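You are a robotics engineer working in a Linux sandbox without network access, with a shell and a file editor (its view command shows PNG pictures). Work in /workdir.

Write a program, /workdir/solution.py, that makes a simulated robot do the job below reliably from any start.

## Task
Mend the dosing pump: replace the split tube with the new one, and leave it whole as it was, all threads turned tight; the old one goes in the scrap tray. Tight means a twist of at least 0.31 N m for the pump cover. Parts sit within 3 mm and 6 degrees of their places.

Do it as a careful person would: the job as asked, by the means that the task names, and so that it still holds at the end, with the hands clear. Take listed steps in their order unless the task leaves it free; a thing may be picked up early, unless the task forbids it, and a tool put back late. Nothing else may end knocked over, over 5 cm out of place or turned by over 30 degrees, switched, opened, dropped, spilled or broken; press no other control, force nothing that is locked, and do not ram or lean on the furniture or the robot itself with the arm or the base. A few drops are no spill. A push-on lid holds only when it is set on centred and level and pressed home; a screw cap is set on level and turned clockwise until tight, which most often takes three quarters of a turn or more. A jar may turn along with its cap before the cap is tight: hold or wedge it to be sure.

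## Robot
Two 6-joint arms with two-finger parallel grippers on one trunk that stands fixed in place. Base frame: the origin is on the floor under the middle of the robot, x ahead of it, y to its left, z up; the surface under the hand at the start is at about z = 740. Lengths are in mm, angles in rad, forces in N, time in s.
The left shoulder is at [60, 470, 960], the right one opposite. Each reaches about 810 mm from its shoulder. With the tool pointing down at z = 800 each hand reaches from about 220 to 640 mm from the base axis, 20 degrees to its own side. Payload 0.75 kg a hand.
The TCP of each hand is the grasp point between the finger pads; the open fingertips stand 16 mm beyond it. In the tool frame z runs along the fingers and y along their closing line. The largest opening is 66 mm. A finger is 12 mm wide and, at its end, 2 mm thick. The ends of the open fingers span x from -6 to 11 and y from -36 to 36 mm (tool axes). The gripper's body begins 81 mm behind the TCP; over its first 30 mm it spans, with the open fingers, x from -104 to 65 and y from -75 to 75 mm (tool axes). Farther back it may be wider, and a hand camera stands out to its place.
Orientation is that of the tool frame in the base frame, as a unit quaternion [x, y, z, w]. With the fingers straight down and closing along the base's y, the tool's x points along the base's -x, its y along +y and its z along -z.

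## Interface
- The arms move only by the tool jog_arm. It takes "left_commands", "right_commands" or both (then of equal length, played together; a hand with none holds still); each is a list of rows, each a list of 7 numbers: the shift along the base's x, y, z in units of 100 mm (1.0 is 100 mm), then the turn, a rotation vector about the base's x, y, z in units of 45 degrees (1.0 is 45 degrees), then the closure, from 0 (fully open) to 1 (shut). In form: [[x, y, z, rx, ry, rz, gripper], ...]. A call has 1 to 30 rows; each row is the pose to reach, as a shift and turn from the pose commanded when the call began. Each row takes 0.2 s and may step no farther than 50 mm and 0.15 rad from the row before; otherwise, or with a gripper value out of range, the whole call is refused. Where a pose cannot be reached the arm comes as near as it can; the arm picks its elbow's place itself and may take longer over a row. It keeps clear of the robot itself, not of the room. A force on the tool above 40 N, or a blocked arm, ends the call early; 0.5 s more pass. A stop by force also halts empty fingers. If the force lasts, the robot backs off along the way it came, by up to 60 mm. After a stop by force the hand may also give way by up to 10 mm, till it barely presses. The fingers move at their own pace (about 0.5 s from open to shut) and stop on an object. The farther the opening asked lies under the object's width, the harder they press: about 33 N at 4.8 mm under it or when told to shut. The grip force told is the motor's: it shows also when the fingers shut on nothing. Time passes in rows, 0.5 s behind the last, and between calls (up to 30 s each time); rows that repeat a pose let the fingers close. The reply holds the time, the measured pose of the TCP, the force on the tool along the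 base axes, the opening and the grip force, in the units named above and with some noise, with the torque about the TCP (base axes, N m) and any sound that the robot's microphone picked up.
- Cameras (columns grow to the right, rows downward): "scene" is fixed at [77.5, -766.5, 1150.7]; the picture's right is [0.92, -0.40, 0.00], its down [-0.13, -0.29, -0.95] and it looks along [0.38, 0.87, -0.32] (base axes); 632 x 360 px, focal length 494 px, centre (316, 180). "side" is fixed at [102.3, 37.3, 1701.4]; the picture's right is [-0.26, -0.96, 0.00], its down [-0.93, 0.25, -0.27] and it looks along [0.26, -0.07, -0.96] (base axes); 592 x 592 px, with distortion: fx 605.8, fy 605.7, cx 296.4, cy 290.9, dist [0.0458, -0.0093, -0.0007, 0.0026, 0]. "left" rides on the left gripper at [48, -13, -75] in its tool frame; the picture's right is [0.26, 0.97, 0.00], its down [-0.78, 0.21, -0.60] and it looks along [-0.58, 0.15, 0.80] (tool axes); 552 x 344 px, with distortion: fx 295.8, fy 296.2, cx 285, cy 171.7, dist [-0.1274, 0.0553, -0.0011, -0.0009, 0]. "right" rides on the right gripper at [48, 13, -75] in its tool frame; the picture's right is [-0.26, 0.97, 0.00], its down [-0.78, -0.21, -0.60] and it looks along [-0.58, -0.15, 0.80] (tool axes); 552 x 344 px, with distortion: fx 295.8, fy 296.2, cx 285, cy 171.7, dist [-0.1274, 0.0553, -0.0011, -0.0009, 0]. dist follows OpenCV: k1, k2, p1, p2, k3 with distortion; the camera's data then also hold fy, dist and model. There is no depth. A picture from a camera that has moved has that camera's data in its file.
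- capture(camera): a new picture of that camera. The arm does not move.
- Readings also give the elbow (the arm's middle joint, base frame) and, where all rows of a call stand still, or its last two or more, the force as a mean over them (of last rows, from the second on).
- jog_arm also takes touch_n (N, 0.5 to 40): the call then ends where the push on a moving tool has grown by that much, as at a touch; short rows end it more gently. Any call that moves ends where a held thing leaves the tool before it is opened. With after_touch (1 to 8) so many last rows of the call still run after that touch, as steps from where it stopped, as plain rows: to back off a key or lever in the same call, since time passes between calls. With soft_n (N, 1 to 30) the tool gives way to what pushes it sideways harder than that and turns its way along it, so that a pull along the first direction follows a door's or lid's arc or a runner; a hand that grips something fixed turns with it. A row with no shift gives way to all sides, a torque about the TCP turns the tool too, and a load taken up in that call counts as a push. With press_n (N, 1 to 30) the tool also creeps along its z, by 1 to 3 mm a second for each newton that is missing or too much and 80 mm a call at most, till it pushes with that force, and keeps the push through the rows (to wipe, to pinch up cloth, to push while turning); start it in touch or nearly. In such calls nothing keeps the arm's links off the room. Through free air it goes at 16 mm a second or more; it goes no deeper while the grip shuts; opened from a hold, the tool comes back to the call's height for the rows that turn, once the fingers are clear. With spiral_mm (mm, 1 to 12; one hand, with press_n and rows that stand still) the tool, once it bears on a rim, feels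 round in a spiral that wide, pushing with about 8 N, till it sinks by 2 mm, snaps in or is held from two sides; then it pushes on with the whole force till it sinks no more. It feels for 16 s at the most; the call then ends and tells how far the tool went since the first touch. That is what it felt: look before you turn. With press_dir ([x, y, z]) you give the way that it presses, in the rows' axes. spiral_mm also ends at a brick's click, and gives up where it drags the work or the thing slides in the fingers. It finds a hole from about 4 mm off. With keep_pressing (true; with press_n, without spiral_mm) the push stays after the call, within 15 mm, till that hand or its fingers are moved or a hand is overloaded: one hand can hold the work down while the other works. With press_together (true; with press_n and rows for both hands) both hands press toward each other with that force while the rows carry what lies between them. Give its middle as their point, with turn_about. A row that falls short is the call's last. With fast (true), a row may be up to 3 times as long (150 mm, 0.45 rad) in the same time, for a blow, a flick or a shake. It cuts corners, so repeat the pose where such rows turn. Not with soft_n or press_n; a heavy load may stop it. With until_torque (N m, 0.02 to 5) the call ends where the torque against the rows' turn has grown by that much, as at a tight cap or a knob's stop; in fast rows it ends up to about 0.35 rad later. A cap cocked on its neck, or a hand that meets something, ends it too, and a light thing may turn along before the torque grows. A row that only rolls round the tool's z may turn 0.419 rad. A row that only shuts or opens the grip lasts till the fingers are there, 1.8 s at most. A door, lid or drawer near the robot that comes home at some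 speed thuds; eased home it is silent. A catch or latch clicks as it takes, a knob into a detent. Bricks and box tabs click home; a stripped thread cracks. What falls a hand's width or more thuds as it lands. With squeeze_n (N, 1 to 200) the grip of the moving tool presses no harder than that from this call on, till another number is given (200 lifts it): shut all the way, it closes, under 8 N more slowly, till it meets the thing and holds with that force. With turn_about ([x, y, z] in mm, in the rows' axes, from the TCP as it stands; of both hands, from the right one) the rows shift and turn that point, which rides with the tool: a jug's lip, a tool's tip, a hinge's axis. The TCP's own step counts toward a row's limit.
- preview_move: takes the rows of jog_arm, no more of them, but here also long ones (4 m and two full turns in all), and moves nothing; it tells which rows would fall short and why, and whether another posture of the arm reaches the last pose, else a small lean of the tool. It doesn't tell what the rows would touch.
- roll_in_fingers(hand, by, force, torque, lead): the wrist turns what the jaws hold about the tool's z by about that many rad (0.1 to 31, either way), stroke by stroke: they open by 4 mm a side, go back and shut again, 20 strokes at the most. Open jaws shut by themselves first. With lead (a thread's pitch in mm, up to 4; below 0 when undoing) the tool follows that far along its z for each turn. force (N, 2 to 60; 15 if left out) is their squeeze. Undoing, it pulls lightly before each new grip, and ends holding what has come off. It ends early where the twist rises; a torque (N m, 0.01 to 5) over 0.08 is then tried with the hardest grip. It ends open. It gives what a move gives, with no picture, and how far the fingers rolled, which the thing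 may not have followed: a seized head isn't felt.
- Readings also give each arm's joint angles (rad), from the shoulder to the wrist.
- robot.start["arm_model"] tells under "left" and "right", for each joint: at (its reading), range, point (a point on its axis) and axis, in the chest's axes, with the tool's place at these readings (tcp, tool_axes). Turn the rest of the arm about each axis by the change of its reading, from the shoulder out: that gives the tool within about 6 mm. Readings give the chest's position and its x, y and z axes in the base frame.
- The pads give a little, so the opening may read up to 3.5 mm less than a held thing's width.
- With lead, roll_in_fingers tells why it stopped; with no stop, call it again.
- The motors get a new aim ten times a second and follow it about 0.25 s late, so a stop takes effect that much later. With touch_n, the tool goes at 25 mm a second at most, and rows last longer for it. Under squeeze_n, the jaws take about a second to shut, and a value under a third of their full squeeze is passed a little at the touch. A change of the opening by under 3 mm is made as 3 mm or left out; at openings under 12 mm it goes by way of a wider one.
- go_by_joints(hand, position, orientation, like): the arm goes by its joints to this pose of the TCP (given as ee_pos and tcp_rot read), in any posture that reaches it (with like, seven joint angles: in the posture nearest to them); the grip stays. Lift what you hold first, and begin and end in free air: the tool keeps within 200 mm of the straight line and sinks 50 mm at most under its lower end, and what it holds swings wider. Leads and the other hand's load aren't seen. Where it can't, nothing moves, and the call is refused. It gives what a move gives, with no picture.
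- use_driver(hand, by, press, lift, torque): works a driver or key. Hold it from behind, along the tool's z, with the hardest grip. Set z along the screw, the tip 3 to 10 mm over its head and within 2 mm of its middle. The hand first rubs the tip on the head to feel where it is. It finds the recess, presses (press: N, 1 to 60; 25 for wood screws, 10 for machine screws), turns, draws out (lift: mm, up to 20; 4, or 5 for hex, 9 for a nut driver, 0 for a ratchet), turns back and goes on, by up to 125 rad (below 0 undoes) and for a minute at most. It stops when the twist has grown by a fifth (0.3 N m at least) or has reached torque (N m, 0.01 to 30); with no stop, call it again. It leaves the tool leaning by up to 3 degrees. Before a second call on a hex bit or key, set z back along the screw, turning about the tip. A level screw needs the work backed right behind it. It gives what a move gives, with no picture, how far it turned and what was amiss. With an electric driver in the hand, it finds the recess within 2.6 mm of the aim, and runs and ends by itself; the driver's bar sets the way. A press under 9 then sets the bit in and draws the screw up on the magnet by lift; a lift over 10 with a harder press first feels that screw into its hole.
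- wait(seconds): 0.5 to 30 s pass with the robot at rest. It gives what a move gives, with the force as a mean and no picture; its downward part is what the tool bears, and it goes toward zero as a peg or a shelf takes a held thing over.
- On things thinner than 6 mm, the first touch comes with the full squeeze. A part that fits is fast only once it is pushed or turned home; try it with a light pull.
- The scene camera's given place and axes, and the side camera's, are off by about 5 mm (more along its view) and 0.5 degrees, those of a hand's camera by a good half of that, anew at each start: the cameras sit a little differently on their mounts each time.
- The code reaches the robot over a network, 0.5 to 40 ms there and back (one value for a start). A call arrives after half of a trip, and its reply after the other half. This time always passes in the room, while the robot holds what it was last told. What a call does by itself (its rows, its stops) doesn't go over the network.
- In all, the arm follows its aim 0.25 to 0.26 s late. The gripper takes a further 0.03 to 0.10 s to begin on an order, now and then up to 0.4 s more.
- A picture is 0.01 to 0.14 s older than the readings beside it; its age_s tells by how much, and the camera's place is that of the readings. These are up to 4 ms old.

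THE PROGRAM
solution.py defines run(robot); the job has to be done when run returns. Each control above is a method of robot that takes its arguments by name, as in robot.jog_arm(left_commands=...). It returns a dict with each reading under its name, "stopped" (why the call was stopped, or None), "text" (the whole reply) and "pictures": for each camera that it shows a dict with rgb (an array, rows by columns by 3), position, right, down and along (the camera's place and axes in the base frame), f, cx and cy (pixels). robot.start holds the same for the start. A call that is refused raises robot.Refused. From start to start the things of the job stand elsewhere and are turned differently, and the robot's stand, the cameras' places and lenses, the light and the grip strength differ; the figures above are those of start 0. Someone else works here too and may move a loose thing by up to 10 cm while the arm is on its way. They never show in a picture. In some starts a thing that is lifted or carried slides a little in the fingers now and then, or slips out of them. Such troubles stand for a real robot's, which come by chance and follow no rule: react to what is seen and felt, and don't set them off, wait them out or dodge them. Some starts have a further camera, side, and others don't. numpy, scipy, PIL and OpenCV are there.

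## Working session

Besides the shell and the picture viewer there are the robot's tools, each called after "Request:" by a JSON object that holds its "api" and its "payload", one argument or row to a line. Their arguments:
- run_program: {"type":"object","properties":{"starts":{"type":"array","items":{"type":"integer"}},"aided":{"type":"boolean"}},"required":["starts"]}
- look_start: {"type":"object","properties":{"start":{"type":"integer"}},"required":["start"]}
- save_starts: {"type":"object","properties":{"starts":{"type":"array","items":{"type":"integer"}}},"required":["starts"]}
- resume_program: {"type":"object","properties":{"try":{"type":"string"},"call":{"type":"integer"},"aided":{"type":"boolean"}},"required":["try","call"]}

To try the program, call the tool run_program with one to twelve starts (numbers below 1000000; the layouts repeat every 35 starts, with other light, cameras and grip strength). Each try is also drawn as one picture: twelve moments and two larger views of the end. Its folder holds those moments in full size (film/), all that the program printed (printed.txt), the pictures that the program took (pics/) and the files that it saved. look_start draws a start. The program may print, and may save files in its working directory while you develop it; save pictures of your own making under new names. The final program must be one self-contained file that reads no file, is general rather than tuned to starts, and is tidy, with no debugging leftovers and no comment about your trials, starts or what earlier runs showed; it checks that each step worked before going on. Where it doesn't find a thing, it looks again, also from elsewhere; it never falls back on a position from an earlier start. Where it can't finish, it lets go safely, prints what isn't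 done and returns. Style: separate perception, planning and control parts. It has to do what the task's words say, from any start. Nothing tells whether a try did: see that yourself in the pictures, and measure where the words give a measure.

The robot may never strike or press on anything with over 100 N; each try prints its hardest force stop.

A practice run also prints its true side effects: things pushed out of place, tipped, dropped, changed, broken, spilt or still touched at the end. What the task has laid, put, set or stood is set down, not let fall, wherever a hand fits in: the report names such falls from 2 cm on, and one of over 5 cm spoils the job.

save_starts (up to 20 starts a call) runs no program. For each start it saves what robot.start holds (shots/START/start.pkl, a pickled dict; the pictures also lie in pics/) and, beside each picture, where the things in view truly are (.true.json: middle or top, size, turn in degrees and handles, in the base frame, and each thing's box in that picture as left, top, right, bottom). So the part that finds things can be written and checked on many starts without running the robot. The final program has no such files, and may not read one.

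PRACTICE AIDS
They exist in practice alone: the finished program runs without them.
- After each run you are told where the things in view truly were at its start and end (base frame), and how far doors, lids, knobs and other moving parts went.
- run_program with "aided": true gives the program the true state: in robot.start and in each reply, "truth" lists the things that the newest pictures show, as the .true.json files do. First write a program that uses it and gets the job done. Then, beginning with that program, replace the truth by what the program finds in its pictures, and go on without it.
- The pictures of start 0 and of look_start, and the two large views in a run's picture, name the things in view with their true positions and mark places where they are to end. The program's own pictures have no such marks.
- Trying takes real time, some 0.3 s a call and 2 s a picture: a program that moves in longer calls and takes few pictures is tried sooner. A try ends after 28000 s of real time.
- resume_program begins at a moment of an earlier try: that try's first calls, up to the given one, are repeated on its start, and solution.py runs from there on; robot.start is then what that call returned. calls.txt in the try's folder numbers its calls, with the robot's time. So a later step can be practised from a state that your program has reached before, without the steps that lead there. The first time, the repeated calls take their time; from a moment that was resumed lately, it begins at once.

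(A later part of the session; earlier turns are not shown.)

```bash
cd /workdir && ls -d runs/*/dev.txt | wc -l; for d in $(ls -d runs/*/dev.txt | sort -t/ -k2 -n | tail -400); do if grep -q "rel new tube.*T(" $d && grep -q "Done: fit the rotor" $d; then echo $d; fi; done | tail -14 > /tmp/l.txt; for d in $(cat /tmp/l.txt); do echo "== $d"; grep "rel new tube" $d | tail -1 | cut -c1-100; grep "rel rotor" $d | tail -1 | cut -c1-100;  grep END $d | cut -c1-120; done
```

```text
189
== runs/085_start238/dev.txt
[206] rel new tube (0.5 0.6 1.8|-0.1 0.1 -0.6) T(0 -0 0|t0 y-0) 0.83 0.90 0.88 F 11 -11 0
[258] rel rotor (-0.0 -0.0 1.6|-0.1 0.2 -0.4) T(-0 -0 0|t0 y-0) 0.79 0.91 0.92 F 11 -10 -1
END 311 calls 437.8 s; cpu 25 new tubeT(-0 2 0|t0 y1) rotorT(1 -0 0|t0 y1)
== runs/085_start239/dev.txt
[193] rel new tube (-0.6 -0.3 1.6|-0.1 -0.4 0.6) T(-0 0 0|t0 y-0) 0.89 0.90 0.90 F -12 15 -2
[251] rel rotor (-0.1 -0.3 0.1|-0.1 -0.1 2.9) T(-1 1 0|t0 y4) 0.79 0.86 0.85 F 1 0 -5
END 348 calls 499.8 s; cpu 26 new tubeT(0 1 0|t0 y-1) rotorT(0 0 0|t0 y4)
== runs/086_start238/dev.txt
[181] rel new tube (0.4 1.7 1.6|-0.1 -0.3 -0.6) T(1 2 0|t0 y1) 0.81 0.84 0.87 F 11 -10 -1
[238] rel rotor (-0.1 -0.2 1.9|0.1 0.1 -2.0) T(-0 -0 0|t0 y-1) 0.77 0.91 0.90 F 0 1 -5
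END 326 calls 482.9 s; cpu 26 new tubeT(1 2 0|t0 y1) rotorT(-0 -0 0|t0 y-1)
== runs/086_start239/dev.txt
[190] rel new tube (-0.8 -0.6 1.2|-0.1 -0.1 0.0) T(-1 -1 0|t0 y0) 0.86 0.89 0.87 F -12 16 -3
[272] rel rotor (0.2 0.0 0.4|-1.4 -0.3 0.5) T(0 1 0|t0 y1) 0.80 0.85 0.84 0.00 0.00 0.00 0.00 0.00 0
END 368 calls 520.6 s; cpu 28 new tubeT(0 1 0|t0 y-1) rotorT(0 0 0|t0 y0)
== runs/088_start251/dev.txt
[183] rel new tube (-0.8 0.8 2.1|-0.1 -0.5 0.3) T(-2 1 0|t0 y-0) 0.87 0.87 0.88 F -9 15 -2
[233] rel rotor (0.0 -0.2 1.3|-0.2 0.3 -0.3) T(0 -0 0|t0 y-2) 0.70 0.70 0.92 0.93 F -5 -6 -4
END 341 calls 503.2 s; cpu 31 new tubeT(-1 2 0|t0 y-0) rotorT(0 -0 0|t0 y-1)
== runs/088_start256/dev.txt
[197] rel new tube (0.8 0.7 0.4|-0.2 -0.1 0.4) T(1 -0 0|t0 y1) 0.90 0.83 0.89 F 6 -12 -2
[256] rel rotor (0.0 -0.2 0.9|0.1 -0.1 3.4) T(-1 -1 0|t0 y4) 0.88 0.92 0.93 F 1 -2 -4
END 346 calls 478.6 s; cpu 25 new tubeT(0 1 0|t0 y1) rotorT(-0 0 0|t0 y4)
== runs/088_start257/dev.txt
[187] rel new tube (-1.0 0.3 1.2|-0.1 -0.2 0.1) T(-2 0 0|t0 y-0) 0.90 0.93 0.94 F 0 2 -5
[237] rel rotor (0.1 -0.3 1.4|-0.1 -0.1 -0.5) T(0 -0 0|t0 y-1) 0.79 0.90 0.93 F -1 -1 -6
END 354 calls 509.3 s; cpu 23 new tubeT(1 2 0|t0 y-1) rotorT(1 1 0|t0 y-1)
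== runs/091_start266/dev.txt
[210] rel new tube (1.0 0.2 1.9|-0.4 0.1 -0.9) T(2 -0 0|t0 y-0) 0.88 0.93 0.93 F 7 -12 -1
[257] rel rotor (-1.3 -0.2 0.1|0.4 -0.0 0.5) T(-0 0 0|t0 y-0) 0.82 0.92 0.98 F -11 16 -2
END 351 calls 503.3 s; cpu 42 new tubeT(-1 2 0|t0 y1) rotorT(-0 0 0|t0 y-0)
== runs/091_start273/dev.txt
[187] rel new tube (-0.7 0.9 2.1|-1.4 -0.4 -0.3) T(-1 2 0|t0 y1) 0.76 0.72 0.83 F 8 -9 -1
[237] rel rotor (-0.2 -0.0 1.7|-0.0 0.2 0.9) T(-0 -0 0|t0 y-0) 0.65 0.65 0.23 0.29 0.87 0.90 F 1 -2 
END 329 calls 510.0 s; cpu 44 new tubeT(-0 3 0|t0 y-0) rotorT(-1 1 0|t0 y-0)
== runs/091_start274/dev.txt
[193] rel new tube (-0.8 -0.4 0.6|-0.0 -0.1 -0.0) T(-1 -1 0|t0 y0) 0.86 0.93 0.93 F -10 14 -2
[272] rel rotor (0.0 -0.1 1.0|-0.0 -0.0 0.2) T(-1 0 0|t0 y0) 0.82 0.85 0.84 0.00 0.00 0.00 0.00 0.00
END 394 calls 578.9 s; cpu 47 new tubeT(-0 2 0|t0 y-0) rotorT(-1 0 0|t0 y-0)
== runs/091_start275/dev.txt
[183] rel new tube (0.2 -0.7 1.3|0.0 -0.2 0.0) T(-1 -1 0|t0 y0) 0.93 0.92 0.92 F 1 0 -4
[265] rel rotor (-0.3 0.3 1.0|0.2 0.2 -0.6) T(-1 1 0|t0 y0) 0.69 0.69 0.92 0.96 F -12 -12 -2
END 343 calls 513.7 s; cpu 45 new tubeT(-0 2 0|t0 y0) rotorT(-1 1 0|t0 y0)
== runs/091_start277/dev.txt
[205] rel new tube (0.2 -0.8 1.8|-0.3 -0.3 0.2) T(-0 -1 0|t0 y-0) 0.85 0.89 0.89 F -9 12 -3
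[280] rel rotor (0.2 0.1 2.0|-0.1 -0.1 2.3) T(0 -0 0|t0 y3) 0.78 0.92 0.91 F -3 4 -4
END 371 calls 526.3 s; cpu 41 new tubeT(-0 2 0|t0 y-0) rotorT(0 -0 0|t0 y3)
== runs/091_start279/dev.txt
[206] rel new tube (0.0 1.4 1.0|-0.2 -0.0 0.5) T(-1 1 0|t0 y1) 0.92 0.94 0.95 F -11 17 -2
[291] rel rotor (0.2 -0.1 0.6|0.1 -0.2 1.2) T(-0 0 0|t0 y1) 0.86 0.95 0.93 F -1 1 -5
END 391 calls 583.5 s; cpu 56 new tubeT(-0 2 0|t0 y0) rotorT(-0 0 0|t0 y1)
== runs/091_start281/dev.txt
[218] rel new tube (1.5 -0.1 1.5|-0.3 -0.2 -0.4) T(1 0 0|t0 y0) 0.89 0.88 0.88 F -6 10 0
[270] rel rotor (-0.0 -0.1 1.2|-0.0 -0.2 2.9) T(-0 0 0|t0 y3) 0.68 0.68 0.91 0.92 F 1 0 -6
END 379 calls 556.0 s; cpu 43 new tubeT(0 1 0|t0 y-1) rotorT(1 0 0|t0 y2)
```

Request:
{"api": "run_program", "payload": {
  "starts": [329,330,331,332,333,334,335,336,337,338,339,340]
}}

```text
start 329: the program ran to its end; ended at 516 s after 362 calls; force stops 0; side effects: none; picture: runs/108_start329/film.png
truly, at the start (base frame, mm): dosing pump middle [428.0, 22.0, 789.0], turned -85.0 degrees; new tube middle [334.0, 134.0, 760.0], turned -86.0 degrees; pump rotor middle [443.0, 23.0, 825.0], turned -85.0 degrees; pump cover middle [443.0, 23.0, 849.0], turned -85.0 degrees; split tube middle [416.0, 20.0, 822.0], turned -85.0 degrees; scrap tray top [412.0, -170.0, 749.0], turned -86.0 degrees; scrap tray middle [412.0, -170.0, 760.0], turned -86.0 degrees; service tray middle [412.0, -21.0, 748.0], turned -86.0 degrees; blue coupling middle [361.0, -391.0, 748.0], turned 0.0 degrees; red coupling middle [447.0, -381.0, 748.0], turned 0.0 degrees; detergent pack middle [564.0, -404.0, 822.0], turned -90.0 degrees
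truly, at the end (base frame, mm): dosing pump middle [430.0, 20.0, 789.0], turned -85.0 degrees; new tube middle [419.0, 20.0, 822.0], turned -84.0 degrees; pump rotor middle [444.0, 22.0, 825.0], turned -85.0 degrees; pump cover middle [445.0, 22.0, 850.0], turned -83.0 degrees; split tube middle [413.0, -173.0, 764.0], turned -87.0 degrees; scrap tray top [413.0, -171.0, 749.0], turned -86.0 degrees; blue coupling middle [361.0, -391.0, 748.0], turned 0.0 degrees; red coupling middle [318.0, -501.0, 748.0], turned 0.0 degrees; red coupling middle [447.0, -381.0, 748.0], turned 0.0 degrees; black plug middle [275.0, -533.0, 748.0], turned 180.0 degrees; detergent pack middle [564.0, -404.0, 822.0], turned -90.0 degrees; scrap tray middle [413.0, -171.0, 760.0], turned -86.0 degrees; blue coupling middle [404.0, -551.0, 748.0], turned 0.0 degrees; rinse aid pack middle [564.0, -505.0, 822.0], turned -90.0 degrees; blue hose middle [362.0, -625.0, 744.0]; red hose middle [447.0, -615.0, 744.0]
Done: find the parts.
Done: take the cover off.
Done: take the rotor out.
Done: put the split tube in the scrap tray.
Done: fit the new tube.
Done: fit the rotor.
Done: screw the cover on tight.

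start 330: the program ran to its end; ended at 544 s after 356 calls; force stops 0; side effects: none; picture: runs/108_start330/film.png
truly, at the start (base frame, mm): dosing pump middle [501.0, -83.0, 789.0], turned -78.0 degrees; new tube middle [397.0, 52.0, 760.0], turned -90.0 degrees; pump rotor middle [515.0, -80.0, 825.0], turned -78.0 degrees; pump cover middle [515.0, -80.0, 849.0], turned -78.0 degrees; split tube middle [489.0, -86.0, 822.0], turned -78.0 degrees; scrap tray top [455.0, -255.0, 749.0], turned -90.0 degrees; scrap tray middle [455.0, -255.0, 760.0], turned -90.0 degrees; service tray middle [465.0, -107.0, 748.0], turned -90.0 degrees; blue coupling middle [411.0, -491.0, 748.0], turned 0.0 degrees; red coupling middle [497.0, -481.0, 748.0], turned 0.0 degrees; detergent pack middle [614.0, -505.0, 822.0], turned -90.0 degrees; red coupling middle [368.0, -601.0, 748.0], turned 0.0 degrees; rinse aid pack middle [614.0, -606.0, 822.0], turned -90.0 degrees
truly, at the end (base frame, mm): dosing pump middle [502.0, -82.0, 789.0], turned -79.0 degrees; new tube middle [492.0, -84.0, 822.0], turned -78.0 degrees; pump rotor middle [517.0, -79.0, 825.0], turned -81.0 degrees; pump cover middle [517.0, -79.0, 850.0], turned -77.0 degrees; split tube middle [454.0, -256.0, 764.0], turned -90.0 degrees; scrap tray top [456.0, -255.0, 749.0], turned -90.0 degrees; scrap tray middle [456.0, -255.0, 760.0], turned -90.0 degrees; blue coupling middle [411.0, -491.0, 748.0], turned 0.0 degrees; red coupling middle [497.0, -481.0, 748.0], turned 0.0 degrees; red coupling middle [368.0, -601.0, 748.0], turned 0.0 degrees; black plug middle [325.0, -633.0, 748.0], turned 180.0 degrees; detergent pack middle [614.0, -505.0, 822.0], turned -90.0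 degrees; service tray middle [466.0, -107.0, 748.0], turned -90.0 degrees
Done: find the parts.
Done: take the cover off.
Done: take the rotor out.
Done: put the split tube in the scrap tray.
Done: fit the new tube.
Setback: the rotor is not where it was.
Done: fit the rotor.
Done: screw the cover on tight.

start 331: the program ran to its end; ended at 493 s after 329 calls; force stops 0; side effects: none; picture: runs/108_start331/film.png
truly, at the start (base frame, mm): dosing pump middle [459.0, 162.0, 789.0], turned -97.0 degrees; new tube middle [385.0, 291.0, 760.0], turned -91.0 degrees; pump rotor middle [474.0, 160.0, 825.0], turned -97.0 degrees; pump cover middle [474.0, 160.0, 849.0], turned -97.0 degrees; split tube middle [447.0, 164.0, 822.0], turned -97.0 degrees; scrap tray top [435.0, -19.0, 749.0], turned -91.0 degrees; scrap tray middle [435.0, -19.0, 760.0], turned -91.0 degrees; service tray middle [449.0, 129.0, 748.0], turned -91.0 degrees; blue coupling middle [411.0, -291.0, 748.0], turned 0.0 degrees; red coupling middle [497.0, -281.0, 748.0], turned 0.0 degrees; detergent pack middle [614.0, -304.0, 822.0], turned -90.0 degrees; red coupling middle [368.0, -401.0, 748.0], turned 0.0 degrees; pump leaflet middle [736.0, 84.0, 873.0], turned -86.0 degrees; black plug middle [325.0, -433.0, 748.0], turned 180.0 degrees
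truly, at the end (base frame, mm): dosing pump middle [461.0, 161.0, 789.0], turned -98.0 degrees; new tube middle [451.0, 162.0, 822.0], turned -97.0 degrees; pump rotor middle [476.0, 158.0, 825.0], turned -98.0 degrees; pump cover middle [476.0, 159.0, 850.0], turned -96.0 degrees; split tube middle [439.0, -21.0, 764.0], turned -90.0 degrees; scrap tray top [436.0, -20.0, 749.0], turned -91.0 degrees; red coupling middle [368.0, -401.0, 748.0], turned 0.0 degrees; black plug middle [325.0, -433.0, 748.0], turned 180.0 degrees; blue coupling middle [411.0, -291.0, 748.0], turned 0.0 degrees; blue coupling middle [454.0, -451.0, 748.0], turned 0.0 degrees; red coupling middle [497.0, -281.0, 748.0], turned 0.0 degrees; blue hose middle [412.0, -525.0, 744.0]; detergent pack middle [614.0, -304.0, 822.0], turned -90.0 degrees; rinse aid pack middle [614.0, -405.0, 822.0], turned -90.0 degrees; red hose middle [497.0, -515.0, 744.0]; service tray middle [450.0, 128.0, 748.0], turned -91.0 degrees
Done: find the parts.
Done: take the cover off.
Done: take the rotor out.
Done: put the split tube in the scrap tray.
Done: fit the new tube.
Done: fit the rotor.
Done: screw the cover on tight.

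start 332: the program ran to its end; ended at 517 s after 351 calls; force stops 0; side effects: none; picture: runs/108_start332/film.png
truly, at the start (base frame, mm): dosing pump middle [405.0, 26.0, 789.0], turned -73.0 degrees; new tube middle [376.0, 162.0, 760.0], turned -88.0 degrees; pump rotor middle [420.0, 31.0, 825.0], turned -73.0 degrees; pump cover middle [420.0, 31.0, 849.0], turned -73.0 degrees; split tube middle [394.0, 23.0, 822.0], turned -73.0 degrees; scrap tray top [443.0, -144.0, 749.0], turned -88.0 degrees; service tray middle [449.0, 5.0, 748.0], turned -88.0 degrees; scrap tray middle [443.0, -144.0, 760.0], turned -88.0 degrees
truly, at the end (base frame, mm): dosing pump middle [407.0, 24.0, 789.0], turned -72.0 degrees; new tube middle [397.0, 21.0, 822.0], turned -71.0 degrees; pump rotor middle [421.0, 29.0, 825.0], turned -70.0 degrees; pump cover middle [421.0, 28.0, 850.0], turned -70.0 degrees; split tube middle [448.0, -145.0, 764.0], turned -89.0 degrees; scrap tray top [444.0, -145.0, 749.0], turned -88.0 degrees; blue coupling middle [411.0, -441.0, 748.0], turned 0.0 degrees; red coupling middle [368.0, -551.0, 748.0], turned 0.0 degrees; red coupling middle [497.0, -431.0, 748.0], turned 0.0 degrees; black plug middle [325.0, -583.0, 748.0], turned 180.0 degrees; scrap tray middle [444.0, -145.0, 760.0], turned -88.0 degrees; detergent pack middle [614.0, -454.0, 822.0], turned -90.0 degrees; blue coupling middle [454.0, -601.0, 748.0], turned 0.0 degrees; rinse aid pack middle [614.0, -555.0, 822.0], turned -90.0 degrees
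Done: find the parts.
Done: take the cover off.
Done: take the rotor out.
Done: put the split tube in the scrap tray.
Done: fit the new tube.
Done: fit the rotor.
Done: screw the cover on tight.

start 333: the program ran to its end; ended at 525 s after 368 calls; force stops 0; side effects: none; picture: runs/108_start333/film.png
truly, at the start (base frame, mm): dosing pump middle [421.0, 28.0, 789.0], turned -70.0 degrees; new tube middle [393.0, 169.0, 760.0], turned -93.0 degrees; pump rotor middle [436.0, 33.0, 825.0], turned -70.0 degrees; pump cover middle [436.0, 33.0, 849.0], turned -70.0 degrees; split tube middle [410.0, 24.0, 822.0], turned -70.0 degrees; scrap tray top [432.0, -141.0, 749.0], turned -93.0 degrees; service tray middle [451.0, 6.0, 748.0], turned -93.0 degrees; scrap tray middle [432.0, -141.0, 760.0], turned -93.0 degrees; pump leaflet middle [773.0, 93.0, 873.0], turned -83.0 degrees
truly, at the end (base frame, mm): dosing pump middle [422.0, 31.0, 789.0], turned -67.0 degrees; new tube middle [412.0, 27.0, 822.0], turned -67.0 degrees; pump rotor middle [436.0, 38.0, 825.0], turned -67.0 degrees; pump cover middle [436.0, 37.0, 850.0], turned -66.0 degrees; split tube middle [435.0, -147.0, 764.0], turned -94.0 degrees; scrap tray top [433.0, -142.0, 749.0], turned -93.0 degrees; blue coupling middle [411.0, -391.0, 748.0], turned 0.0 degrees; red coupling middle [368.0, -501.0, 748.0], turned 0.0 degrees; black plug middle [325.0, -533.0, 748.0], turned 180.0 degrees; red coupling middle [497.0, -381.0, 748.0], turned 0.0 degrees; scrap tray middle [433.0, -142.0, 760.0], turned -93.0 degrees; blue coupling middle [454.0, -551.0, 748.0], turned 0.0 degrees; detergent pack middle [614.0, -404.0, 822.0], turned -90.0 degrees; rinse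 aid pack middle [614.0, -505.0, 822.0], turned -90.0 degrees; blue hose middle [412.0, -625.0, 744.0]; red hose middle [497.0, -615.0, 744.0]
Done: find the parts.
Done: take the cover off.
Done: take the rotor out.
Done: put the split tube in the scrap tray.
Done: fit the new tube.
Done: fit the rotor.
Done: screw the cover on tight.

start 334: the program ran to its end; ended at 520 s after 363 calls; force stops 0; side effects: none; picture: runs/108_start334/film.png
truly, at the start (base frame, mm): dosing pump middle [372.0, 53.0, 789.0], turned -91.0 degrees; new tube middle [350.0, 186.0, 760.0], turned -93.0 degrees; pump rotor middle [387.0, 52.0, 825.0], turned -91.0 degrees; pump cover middle [387.0, 52.0, 849.0], turned -91.0 degrees; split tube middle [360.0, 53.0, 822.0], turned -91.0 degrees; scrap tray top [389.0, -125.0, 749.0], turned -93.0 degrees; scrap tray middle [389.0, -125.0, 760.0], turned -93.0 degrees; service tray middle [408.0, 22.0, 748.0], turned -93.0 degrees
truly, at the end (base frame, mm): dosing pump middle [374.0, 50.0, 789.0], turned -91.0 degrees; new tube middle [363.0, 51.0, 822.0], turned -90.0 degrees; pump rotor middle [389.0, 50.0, 825.0], turned -89.0 degrees; pump cover middle [389.0, 50.0, 850.0], turned -90.0 degrees; split tube middle [390.0, -132.0, 764.0], turned -94.0 degrees; scrap tray top [390.0, -127.0, 749.0], turned -93.0 degrees; blue coupling middle [361.0, -391.0, 748.0], turned 0.0 degrees; red coupling middle [447.0, -381.0, 748.0], turned 0.0 degrees; red coupling middle [318.0, -501.0, 748.0], turned 0.0 degrees; black plug middle [275.0, -533.0, 748.0], turned 180.0 degrees; detergent pack middle [564.0, -404.0, 822.0], turned -90.0 degrees; blue coupling middle [404.0, -551.0, 748.0], turned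 0.0 degrees; rinse aid pack middle [564.0, -505.0, 822.0], turned -90.0 degrees; scrap tray middle [390.0, -127.0, 760.0], turned -93.0 degrees; blue hose middle [362.0, -625.0, 744.0]; red hose middle [447.0, -615.0, 744.0]
Done: find the parts.
Done: take the cover off.
Done: take the rotor out.
Done: put the split tube in the scrap tray.
Done: fit the new tube.
Done: fit the rotor.
Done: screw the cover on tight.

start 335: the program ran to its end; ended at 471 s after 320 calls; force stops 0; side effects: none; picture: runs/108_start335/film.png
truly, at the start (base frame, mm): dosing pump middle [369.0, -96.0, 789.0], turned -95.0 degrees; new tube middle [343.0, 39.0, 760.0], turned -92.0 degrees; pump rotor middle [384.0, -97.0, 825.0], turned -95.0 degrees; pump cover middle [384.0, -97.0, 849.0], turned -95.0 degrees; split tube middle [357.0, -95.0, 822.0], turned -95.0 degrees; scrap tray top [387.0, -271.0, 749.0], turned -92.0 degrees; detergent pack middle [564.0, -505.0, 822.0], turned -90.0 degrees; scrap tray middle [387.0, -271.0, 760.0], turned -92.0 degrees; service tray middle [403.0, -124.0, 748.0], turned -92.0 degrees; red coupling middle [447.0, -481.0, 748.0], turned 0.0 degrees; blue coupling middle [361.0, -491.0, 748.0], turned 0.0 degrees; rinse aid pack middle [564.0, -606.0, 822.0], turned -90.0 degrees; red coupling middle [318.0, -601.0, 748.0], turned 0.0 degrees; blue coupling middle [404.0, -651.0, 748.0], turned 0.0 degrees; pump leaflet middle [705.0, -90.0, 873.0], turned -98.0 degrees; black plug middle [275.0, -633.0, 748.0], turned 180.0 degrees
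truly, at the end (base frame, mm): dosing pump middle [370.0, -95.0, 789.0], turned -95.0 degrees; new tube middle [359.0, -95.0, 822.0], turned -95.0 degrees; pump rotor middle [385.0, -97.0, 825.0], turned -96.0 degrees; pump cover middle [385.0, -97.0, 850.0], turned -94.0 degrees; split tube middle [389.0, -273.0, 764.0], turned -93.0 degrees; scrap tray top [388.0, -271.0, 749.0], turned -92.0 degrees; scrap tray middle [388.0, -271.0, 760.0], turned -92.0 degrees; blue coupling middle [361.0, -491.0, 748.0], turned 0.0 degrees; red coupling middle [447.0, -481.0, 748.0], turned 0.0 degrees; service tray middle [404.0, -124.0, 748.0], turned -92.0 degrees; detergent pack middle [564.0, -505.0, 822.0], turned -90.0 degrees; red coupling middle [318.0, -601.0, 748.0], turned 0.0 degrees; black plug middle [275.0, -633.0, 748.0], turned 180.0 degrees; rinse aid pack middle [564.0, -606.0, 822.0], turned -90.0 degrees; blue coupling middle [404.0, -651.0, 748.0], turned 0.0 degrees
Done: find the parts.
Done: take the cover off.
Done: take the rotor out.
Done: put the split tube in the scrap tray.
Done: fit the new tube.
Done: fit the rotor.
Done: screw the cover on tight.

start 336: the program ran to its end; ended at 747 s after 517 calls; force stops 0; side effects: none; picture: runs/108_start336/film.png
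truly, at the start (base frame, mm): dosing pump middle [387.0, 2.0, 789.0], turned -84.0 degrees; new tube middle [345.0, 160.0, 760.0], turned -92.0 degrees; pump rotor middle [402.0, 4.0, 825.0], turned -84.0 degrees; pump cover middle [402.0, 4.0, 849.0], turned -84.0 degrees; split tube middle [375.0, 1.0, 822.0], turned -84.0 degrees; scrap tray top [390.0, -150.0, 749.0], turned -92.0 degrees; scrap tray middle [390.0, -150.0, 760.0], turned -92.0 degrees; service tray middle [406.0, -3.0, 748.0], turned -92.0 degrees; blue coupling middle [361.0, -391.0, 748.0], turned 0.0 degrees; red coupling middle [447.0, -381.0, 748.0], turned 0.0 degrees; detergent pack middle [564.0, -404.0, 822.0], turned -90.0 degrees; pump leaflet middle [713.0, 58.0, 873.0], turned -102.0 degrees
truly, at the end (base frame, mm): dosing pump middle [391.0, 2.0, 789.0], turned -82.0 degrees; new tube middle [381.0, 0.0, 822.0], turned -81.0 degrees; pump rotor middle [406.0, 4.0, 825.0], turned -82.0 degrees; pump cover middle [406.0, 4.0, 850.0], turned -80.0 degrees; split tube middle [389.0, -158.0, 764.0], turned -93.0 degrees; scrap tray top [391.0, -152.0, 749.0], turned -92.0 degrees; blue coupling middle [361.0, -391.0, 748.0], turned 0.0 degrees; red coupling middle [447.0, -381.0, 748.0], turned 0.0 degrees; red coupling middle [318.0, -501.0, 748.0], turned 0.0 degrees; detergent pack middle [564.0, -404.0, 822.0], turned -90.0 degrees; black plug middle [275.0, -533.0, 748.0], turned 180.0 degrees; scrap tray middle [391.0, -152.0, 760.0], turned -92.0 degrees; blue coupling middle [404.0, -551.0, 748.0], turned 0.0 degrees; rinse aid pack middle [564.0, -505.0, 822.0], turned -90.0 degrees; blue hose middle [362.0, -625.0, 744.0]; red hose middle [447.0, -615.0, 744.0]
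Done: find the parts.
Done: take the cover off.
Done: take the rotor out.
Done: put the split tube in the scrap tray.
Done: fit the new tube.
Done: fit the rotor.
Done: screw the cover on tight.

start 337: the program ran to its end; ended at 556 s after 390 calls; force stops 0; side effects: none; picture: runs/108_start337/film.png
truly, at the start (base frame, mm): dosing pump middle [368.0, 13.0, 789.0], turned -81.0 degrees; new tube middle [431.0, 155.0, 760.0], turned -77.0 degrees; pump rotor middle [383.0, 16.0, 825.0], turned -81.0 degrees; pump cover middle [383.0, 16.0, 849.0], turned -81.0 degrees; split tube middle [356.0, 12.0, 822.0], turned -81.0 degrees; scrap tray top [404.0, -166.0, 749.0], turned -86.0 degrees; scrap tray middle [404.0, -166.0, 760.0], turned -86.0 degrees; service tray middle [405.0, -17.0, 748.0], turned -86.0 degrees; blue coupling middle [361.0, -391.0, 748.0], turned 0.0 degrees; red coupling middle [447.0, -381.0, 748.0], turned 0.0 degrees; detergent pack middle [565.0, -404.0, 822.0], turned -90.0 degrees; pump leaflet middle [709.0, 18.0, 873.0], turned -90.0 degrees
truly, at the end (base frame, mm): dosing pump middle [369.0, 12.0, 789.0], turned -81.0 degrees; new tube middle [359.0, 10.0, 822.0], turned -81.0 degrees; pump rotor middle [384.0, 14.0, 825.0], turned -81.0 degrees; pump cover middle [384.0, 14.0, 850.0], turned -80.0 degrees; split tube middle [404.0, -169.0, 764.0], turned -87.0 degrees; scrap tray top [405.0, -167.0, 749.0], turned -86.0 degrees; blue coupling middle [361.0, -391.0, 748.0], turned 0.0 degrees; red coupling middle [318.0, -501.0, 748.0], turned 0.0 degrees; red coupling middle [447.0, -381.0, 748.0], turned 0.0 degrees; black plug middle [275.0, -533.0, 748.0], turned -180.0 degrees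; detergent pack middle [565.0, -404.0, 822.0], turned -90.0 degrees; scrap tray middle [405.0, -167.0, 760.0], turned -86.0 degrees; blue coupling middle [404.0, -551.0, 748.0], turned 0.0 degrees; rinse aid pack middle [565.0, -505.0, 822.0], turned -90.0 degrees; blue hose middle [362.0, -625.0, 744.0]; red hose middle [447.0, -615.0, 744.0]
Done: find the parts.
Done: take the cover off.
Done: take the rotor out.
Done: put the split tube in the scrap tray.
Setback: the new tube is not where it was.
Done: fit the new tube.
Done: fit the rotor.
Done: screw the cover on tight.

start 338: the program ran to its end; ended at 529 s after 356 calls; force stops 0; side effects: none; picture: runs/108_start338/film.png
truly, at the start (base frame, mm): dosing pump middle [452.0, -26.0, 789.0], turned -87.0 degrees; new tube middle [388.0, 139.0, 760.0], turned 82.0 degrees; pump rotor middle [467.0, -25.0, 825.0], turned -87.0 degrees; pump cover middle [467.0, -25.0, 849.0], turned -87.0 degrees; split tube middle [440.0, -26.0, 822.0], turned -87.0 degrees; scrap tray top [390.0, -187.0, 749.0], turned -91.0 degrees; scrap tray middle [390.0, -187.0, 760.0], turned -91.0 degrees; service tray middle [404.0, -39.0, 748.0], turned -91.0 degrees; blue coupling middle [361.0, -391.0, 748.0], turned 0.0 degrees; red coupling middle [447.0, -381.0, 748.0], turned 0.0 degrees; detergent pack middle [565.0, -404.0, 822.0], turned -90.0 degrees; red coupling middle [318.0, -501.0, 748.0], turned 0.0 degrees; pump leaflet middle [684.0, 0.0, 873.0], turned -85.0 degrees; rinse aid pack middle [565.0, -505.0, 822.0], turned -90.0 degrees; black plug middle [275.0, -533.0, 748.0], turned -180.0 degrees; blue coupling middle [404.0, -551.0, 748.0], turned 0.0 degrees
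truly, at the end (base frame, mm): dosing pump middle [454.0, -24.0, 789.0], turned -87.0 degrees; new tube middle [443.0, -24.0, 822.0], turned -88.0 degrees; pump rotor middle [469.0, -23.0, 825.0], turned -89.0 degrees; pump cover middle [469.0, -23.0, 850.0], turned -86.0 degrees; split tube middle [392.0, -186.0, 764.0], turned -92.0 degrees; scrap tray top [392.0, -186.0, 749.0], turned -91.0 degrees; blue coupling middle [361.0, -391.0, 748.0], turned 0.0 degrees; red coupling middle [318.0, -501.0, 748.0], turned 0.0 degrees; red coupling middle [447.0, -381.0, 748.0], turned 0.0 degrees; black plug middle [275.0, -533.0, 748.0], turned -180.0 degrees; scrap tray middle [392.0, -186.0, 760.0], turned -91.0 degrees; detergent pack middle [565.0, -404.0, 822.0], turned -90.0 degrees; blue coupling middle [404.0, -551.0, 748.0], turned 0.0 degrees; rinse aid pack middle [565.0, -505.0, 822.0], turned -90.0 degrees; blue hose middle [362.0, -625.0, 744.0]; red hose middle [447.0, -615.0, 744.0]
Done: find the parts.
Done: take the cover off.
Done: take the rotor out.
Done: put the split tube in the scrap tray.
Done: fit the new tube.
Done: fit the rotor.
Done: screw the cover on tight.

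start 339: the program ran to its end; ended at 514 s after 340 calls; force stops 0; side effects: none; picture: runs/108_start339/film.png
truly, at the start (base frame, mm): dosing pump middle [394.0, 79.0, 789.0], turned -97.0 degrees; new tube middle [446.0, 244.0, 760.0], turned 63.0 degrees; pump rotor middle [409.0, 77.0, 825.0], turned -97.0 degrees; pump cover middle [409.0, 77.0, 849.0], turned -97.0 degrees; split tube middle [382.0, 80.0, 822.0], turned -97.0 degrees; scrap tray top [410.0, -72.0, 749.0], turned -91.0 degrees; scrap tray middle [410.0, -72.0, 760.0], turned -91.0 degrees; service tray middle [422.0, 76.0, 748.0], turned -91.0 degrees; blue coupling middle [361.0, -341.0, 748.0], turned 0.0 degrees; red coupling middle [447.0, -331.0, 748.0], turned 0.0 degrees; detergent pack middle [564.0, -355.0, 822.0], turned -90.0 degrees; pump leaflet middle [703.0, 124.0, 873.0], turned -93.0 degrees
truly, at the end (base frame, mm): dosing pump middle [395.0, 76.0, 789.0], turned -99.0 degrees; new tube middle [384.0, 77.0, 822.0], turned -98.0 degrees; pump rotor middle [410.0, 74.0, 825.0], turned -97.0 degrees; pump cover middle [410.0, 74.0, 850.0], turned -96.0 degrees; split tube middle [410.0, -75.0, 764.0], turned -91.0 degrees; scrap tray top [411.0, -73.0, 749.0], turned -91.0 degrees; blue coupling middle [361.0, -341.0, 748.0], turned 0.0 degrees; red coupling middle [318.0, -451.0, 748.0], turned 0.0 degrees; black plug middle [275.0, -483.0, 748.0], turned 180.0 degrees; red coupling middle [447.0, -331.0, 748.0], turned 0.0 degrees; blue coupling middle [404.0, -501.0, 748.0], turned 0.0 degrees; detergent pack middle [564.0, -355.0, 822.0], turned -90.0 degrees; rinse aid pack middle [564.0, -456.0, 822.0], turned -90.0 degrees;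 blue hose middle [362.0, -575.0, 744.0]; red hose middle [447.0, -565.0, 744.0]; service tray middle [423.0, 75.0, 748.0], turned -91.0 degrees
Done: find the parts.
Done: take the cover off.
Done: take the rotor out.
Done: put the split tube in the scrap tray.
Done: fit the new tube.
Done: fit the rotor.
Done: screw the cover on tight.

start 340: the program ran to its end; ended at 573 s after 397 calls; force stops 0; side effects: none; picture: runs/108_start340/film.png
truly, at the start (base frame, mm): dosing pump middle [392.0, -18.0, 789.0], turned -99.0 degrees; new tube middle [337.0, 109.0, 760.0], turned -88.0 degrees; pump rotor middle [407.0, -21.0, 825.0], turned -99.0 degrees; pump cover middle [407.0, -21.0, 849.0], turned -99.0 degrees; split tube middle [380.0, -16.0, 822.0], turned -99.0 degrees; scrap tray top [406.0, -197.0, 749.0], turned -88.0 degrees; scrap tray middle [406.0, -197.0, 760.0], turned -88.0 degrees; service tray middle [411.0, -49.0, 748.0], turned -88.0 degrees; red coupling middle [447.0, -381.0, 748.0], turned 0.0 degrees; blue coupling middle [361.0, -391.0, 748.0], turned 0.0 degrees; detergent pack middle [564.0, -404.0, 822.0], turned -90.0 degrees; pump leaflet middle [720.0, -34.0, 873.0], turned -89.0 degrees; red coupling middle [318.0, -501.0, 748.0], turned 0.0 degrees; rinse aid pack middle [564.0, -505.0, 822.0], turned -90.0 degrees; blue coupling middle [404.0, -551.0, 748.0], turned 0.0 degrees; black plug middle [275.0, -533.0, 748.0], turned 180.0 degrees
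truly, at the end (base frame, mm): dosing pump middle [392.0, -20.0, 789.0], turned -102.0 degrees; new tube middle [382.0, -18.0, 822.0], turned -101.0 degrees; pump rotor middle [407.0, -23.0, 825.0], turned -103.0 degrees; pump cover middle [407.0, -23.0, 850.0], turned -103.0 degrees; split tube middle [408.0, -197.0, 764.0], turned -88.0 degrees; scrap tray top [407.0, -196.0, 749.0], turned -88.0 degrees; blue coupling middle [361.0, -391.0, 748.0], turned 0.0 degrees; red coupling middle [447.0, -381.0, 748.0], turned 0.0 degrees; red coupling middle [318.0, -501.0, 748.0], turned 0.0 degrees; scrap tray middle [407.0, -196.0, 760.0], turned -88.0 degrees; detergent pack middle [564.0, -404.0, 822.0], turned -90.0 degrees; black plug middle [275.0, -533.0, 748.0], turned 180.0 degrees; blue coupling middle [404.0, -551.0, 748.0], turned 0.0 degrees; rinse aid pack middle [564.0, -505.0, 822.0], turned -90.0 degrees; blue hose middle [362.0, -625.0, 744.0]; red hose middle [447.0, -615.0, 744.0]
Done: find the parts.
Done: take the cover off.
Done: take the rotor out.
Done: put the split tube in the scrap tray.
Done: fit the new tube.
Done: fit the rotor.
Setback: the cover slipped out of the fingers.
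Done: screw the cover on tight.
```

View /workdir/runs/108_start340/film.png

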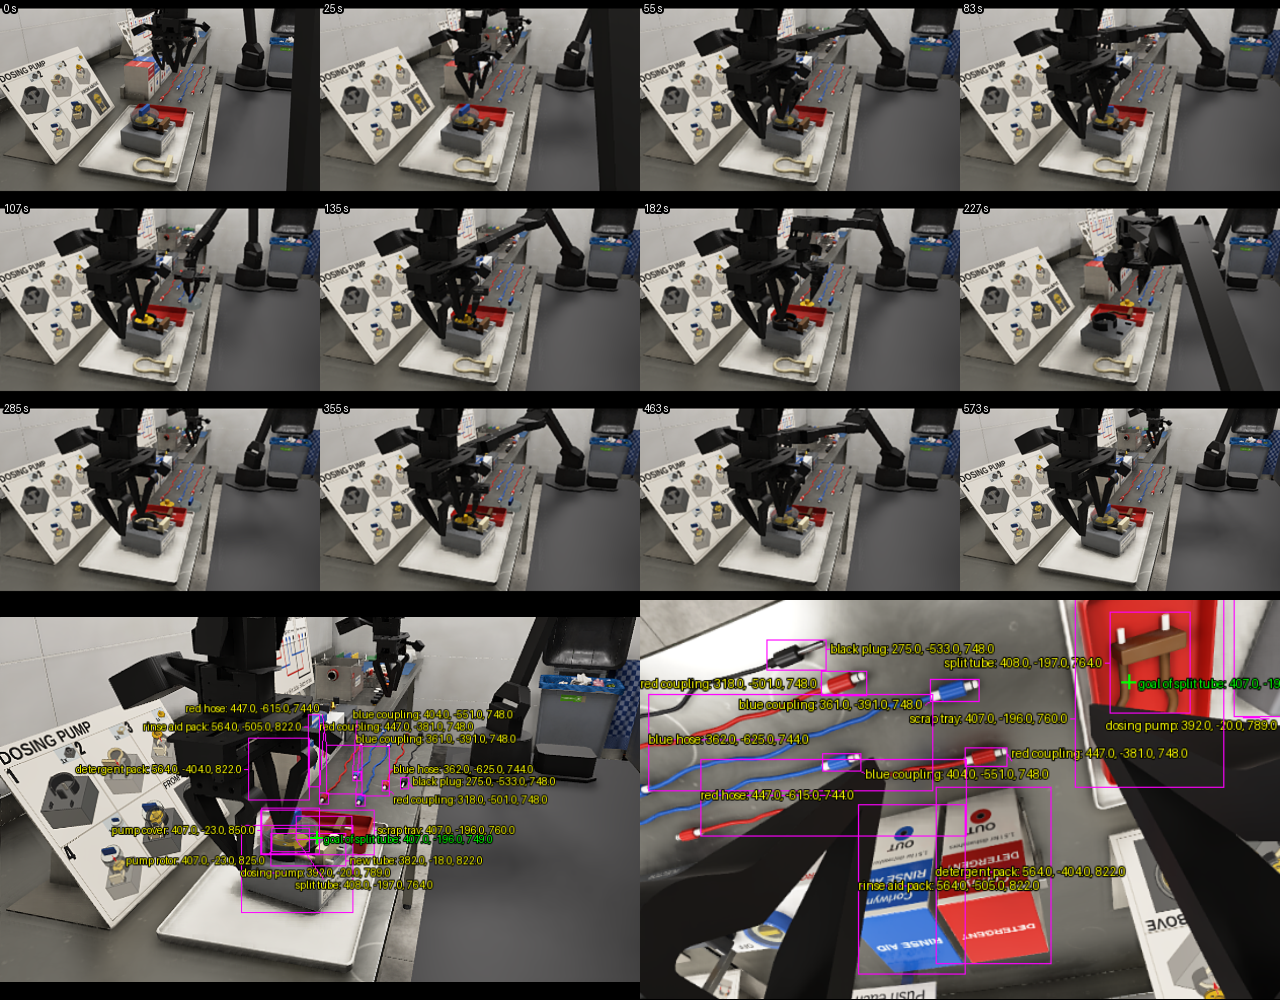

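```bash
cd /workdir && cmp solution.py final_v12.py && cmp solution.py runs/108_start340/solution.py && echo "solution.py is the tested file"; python3 -m py_compile solution.py && echo compiles; grep -nE "[^._a-z]open\(|pickle|truth|np\.load|imwrite" solution.py; echo "--- setbacks in the 36 tries"; grep -H "Setback\|Not done" runs/10[678]_start*/printed.txt; echo "--- tries with all 7 steps done"; for d in runs/10[678]_start*; do grep -c "^Done" $d/printed.txt; done | sort | uniq -c
```

```text
solution.py is the tested file
compiles
1271:    def open(self, width=FULL_OPENING):
--- setbacks in the 36 tries
runs/106_start311/printed.txt:Setback: the new tube is not where it was.
runs/106_start313/printed.txt:Setback: the rotor slipped out of the fingers.
runs/106_start316/printed.txt:Setback: the rotor is not where it was.
runs/107_start317/printed.txt:Setback: the rotor is not where it was.
runs/107_start319/printed.txt:Setback: the cover slipped out of the fingers.
runs/107_start327/printed.txt:Setback: the cover slipped out of the fingers.
runs/108_start330/printed.txt:Setback: the rotor is not where it was.
runs/108_start337/printed.txt:Setback: the new tube is not where it was.
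runs/108_start340/printed.txt:Setback: the cover slipped out of the fingers.
--- tries with all 7 steps done
     36 7
```

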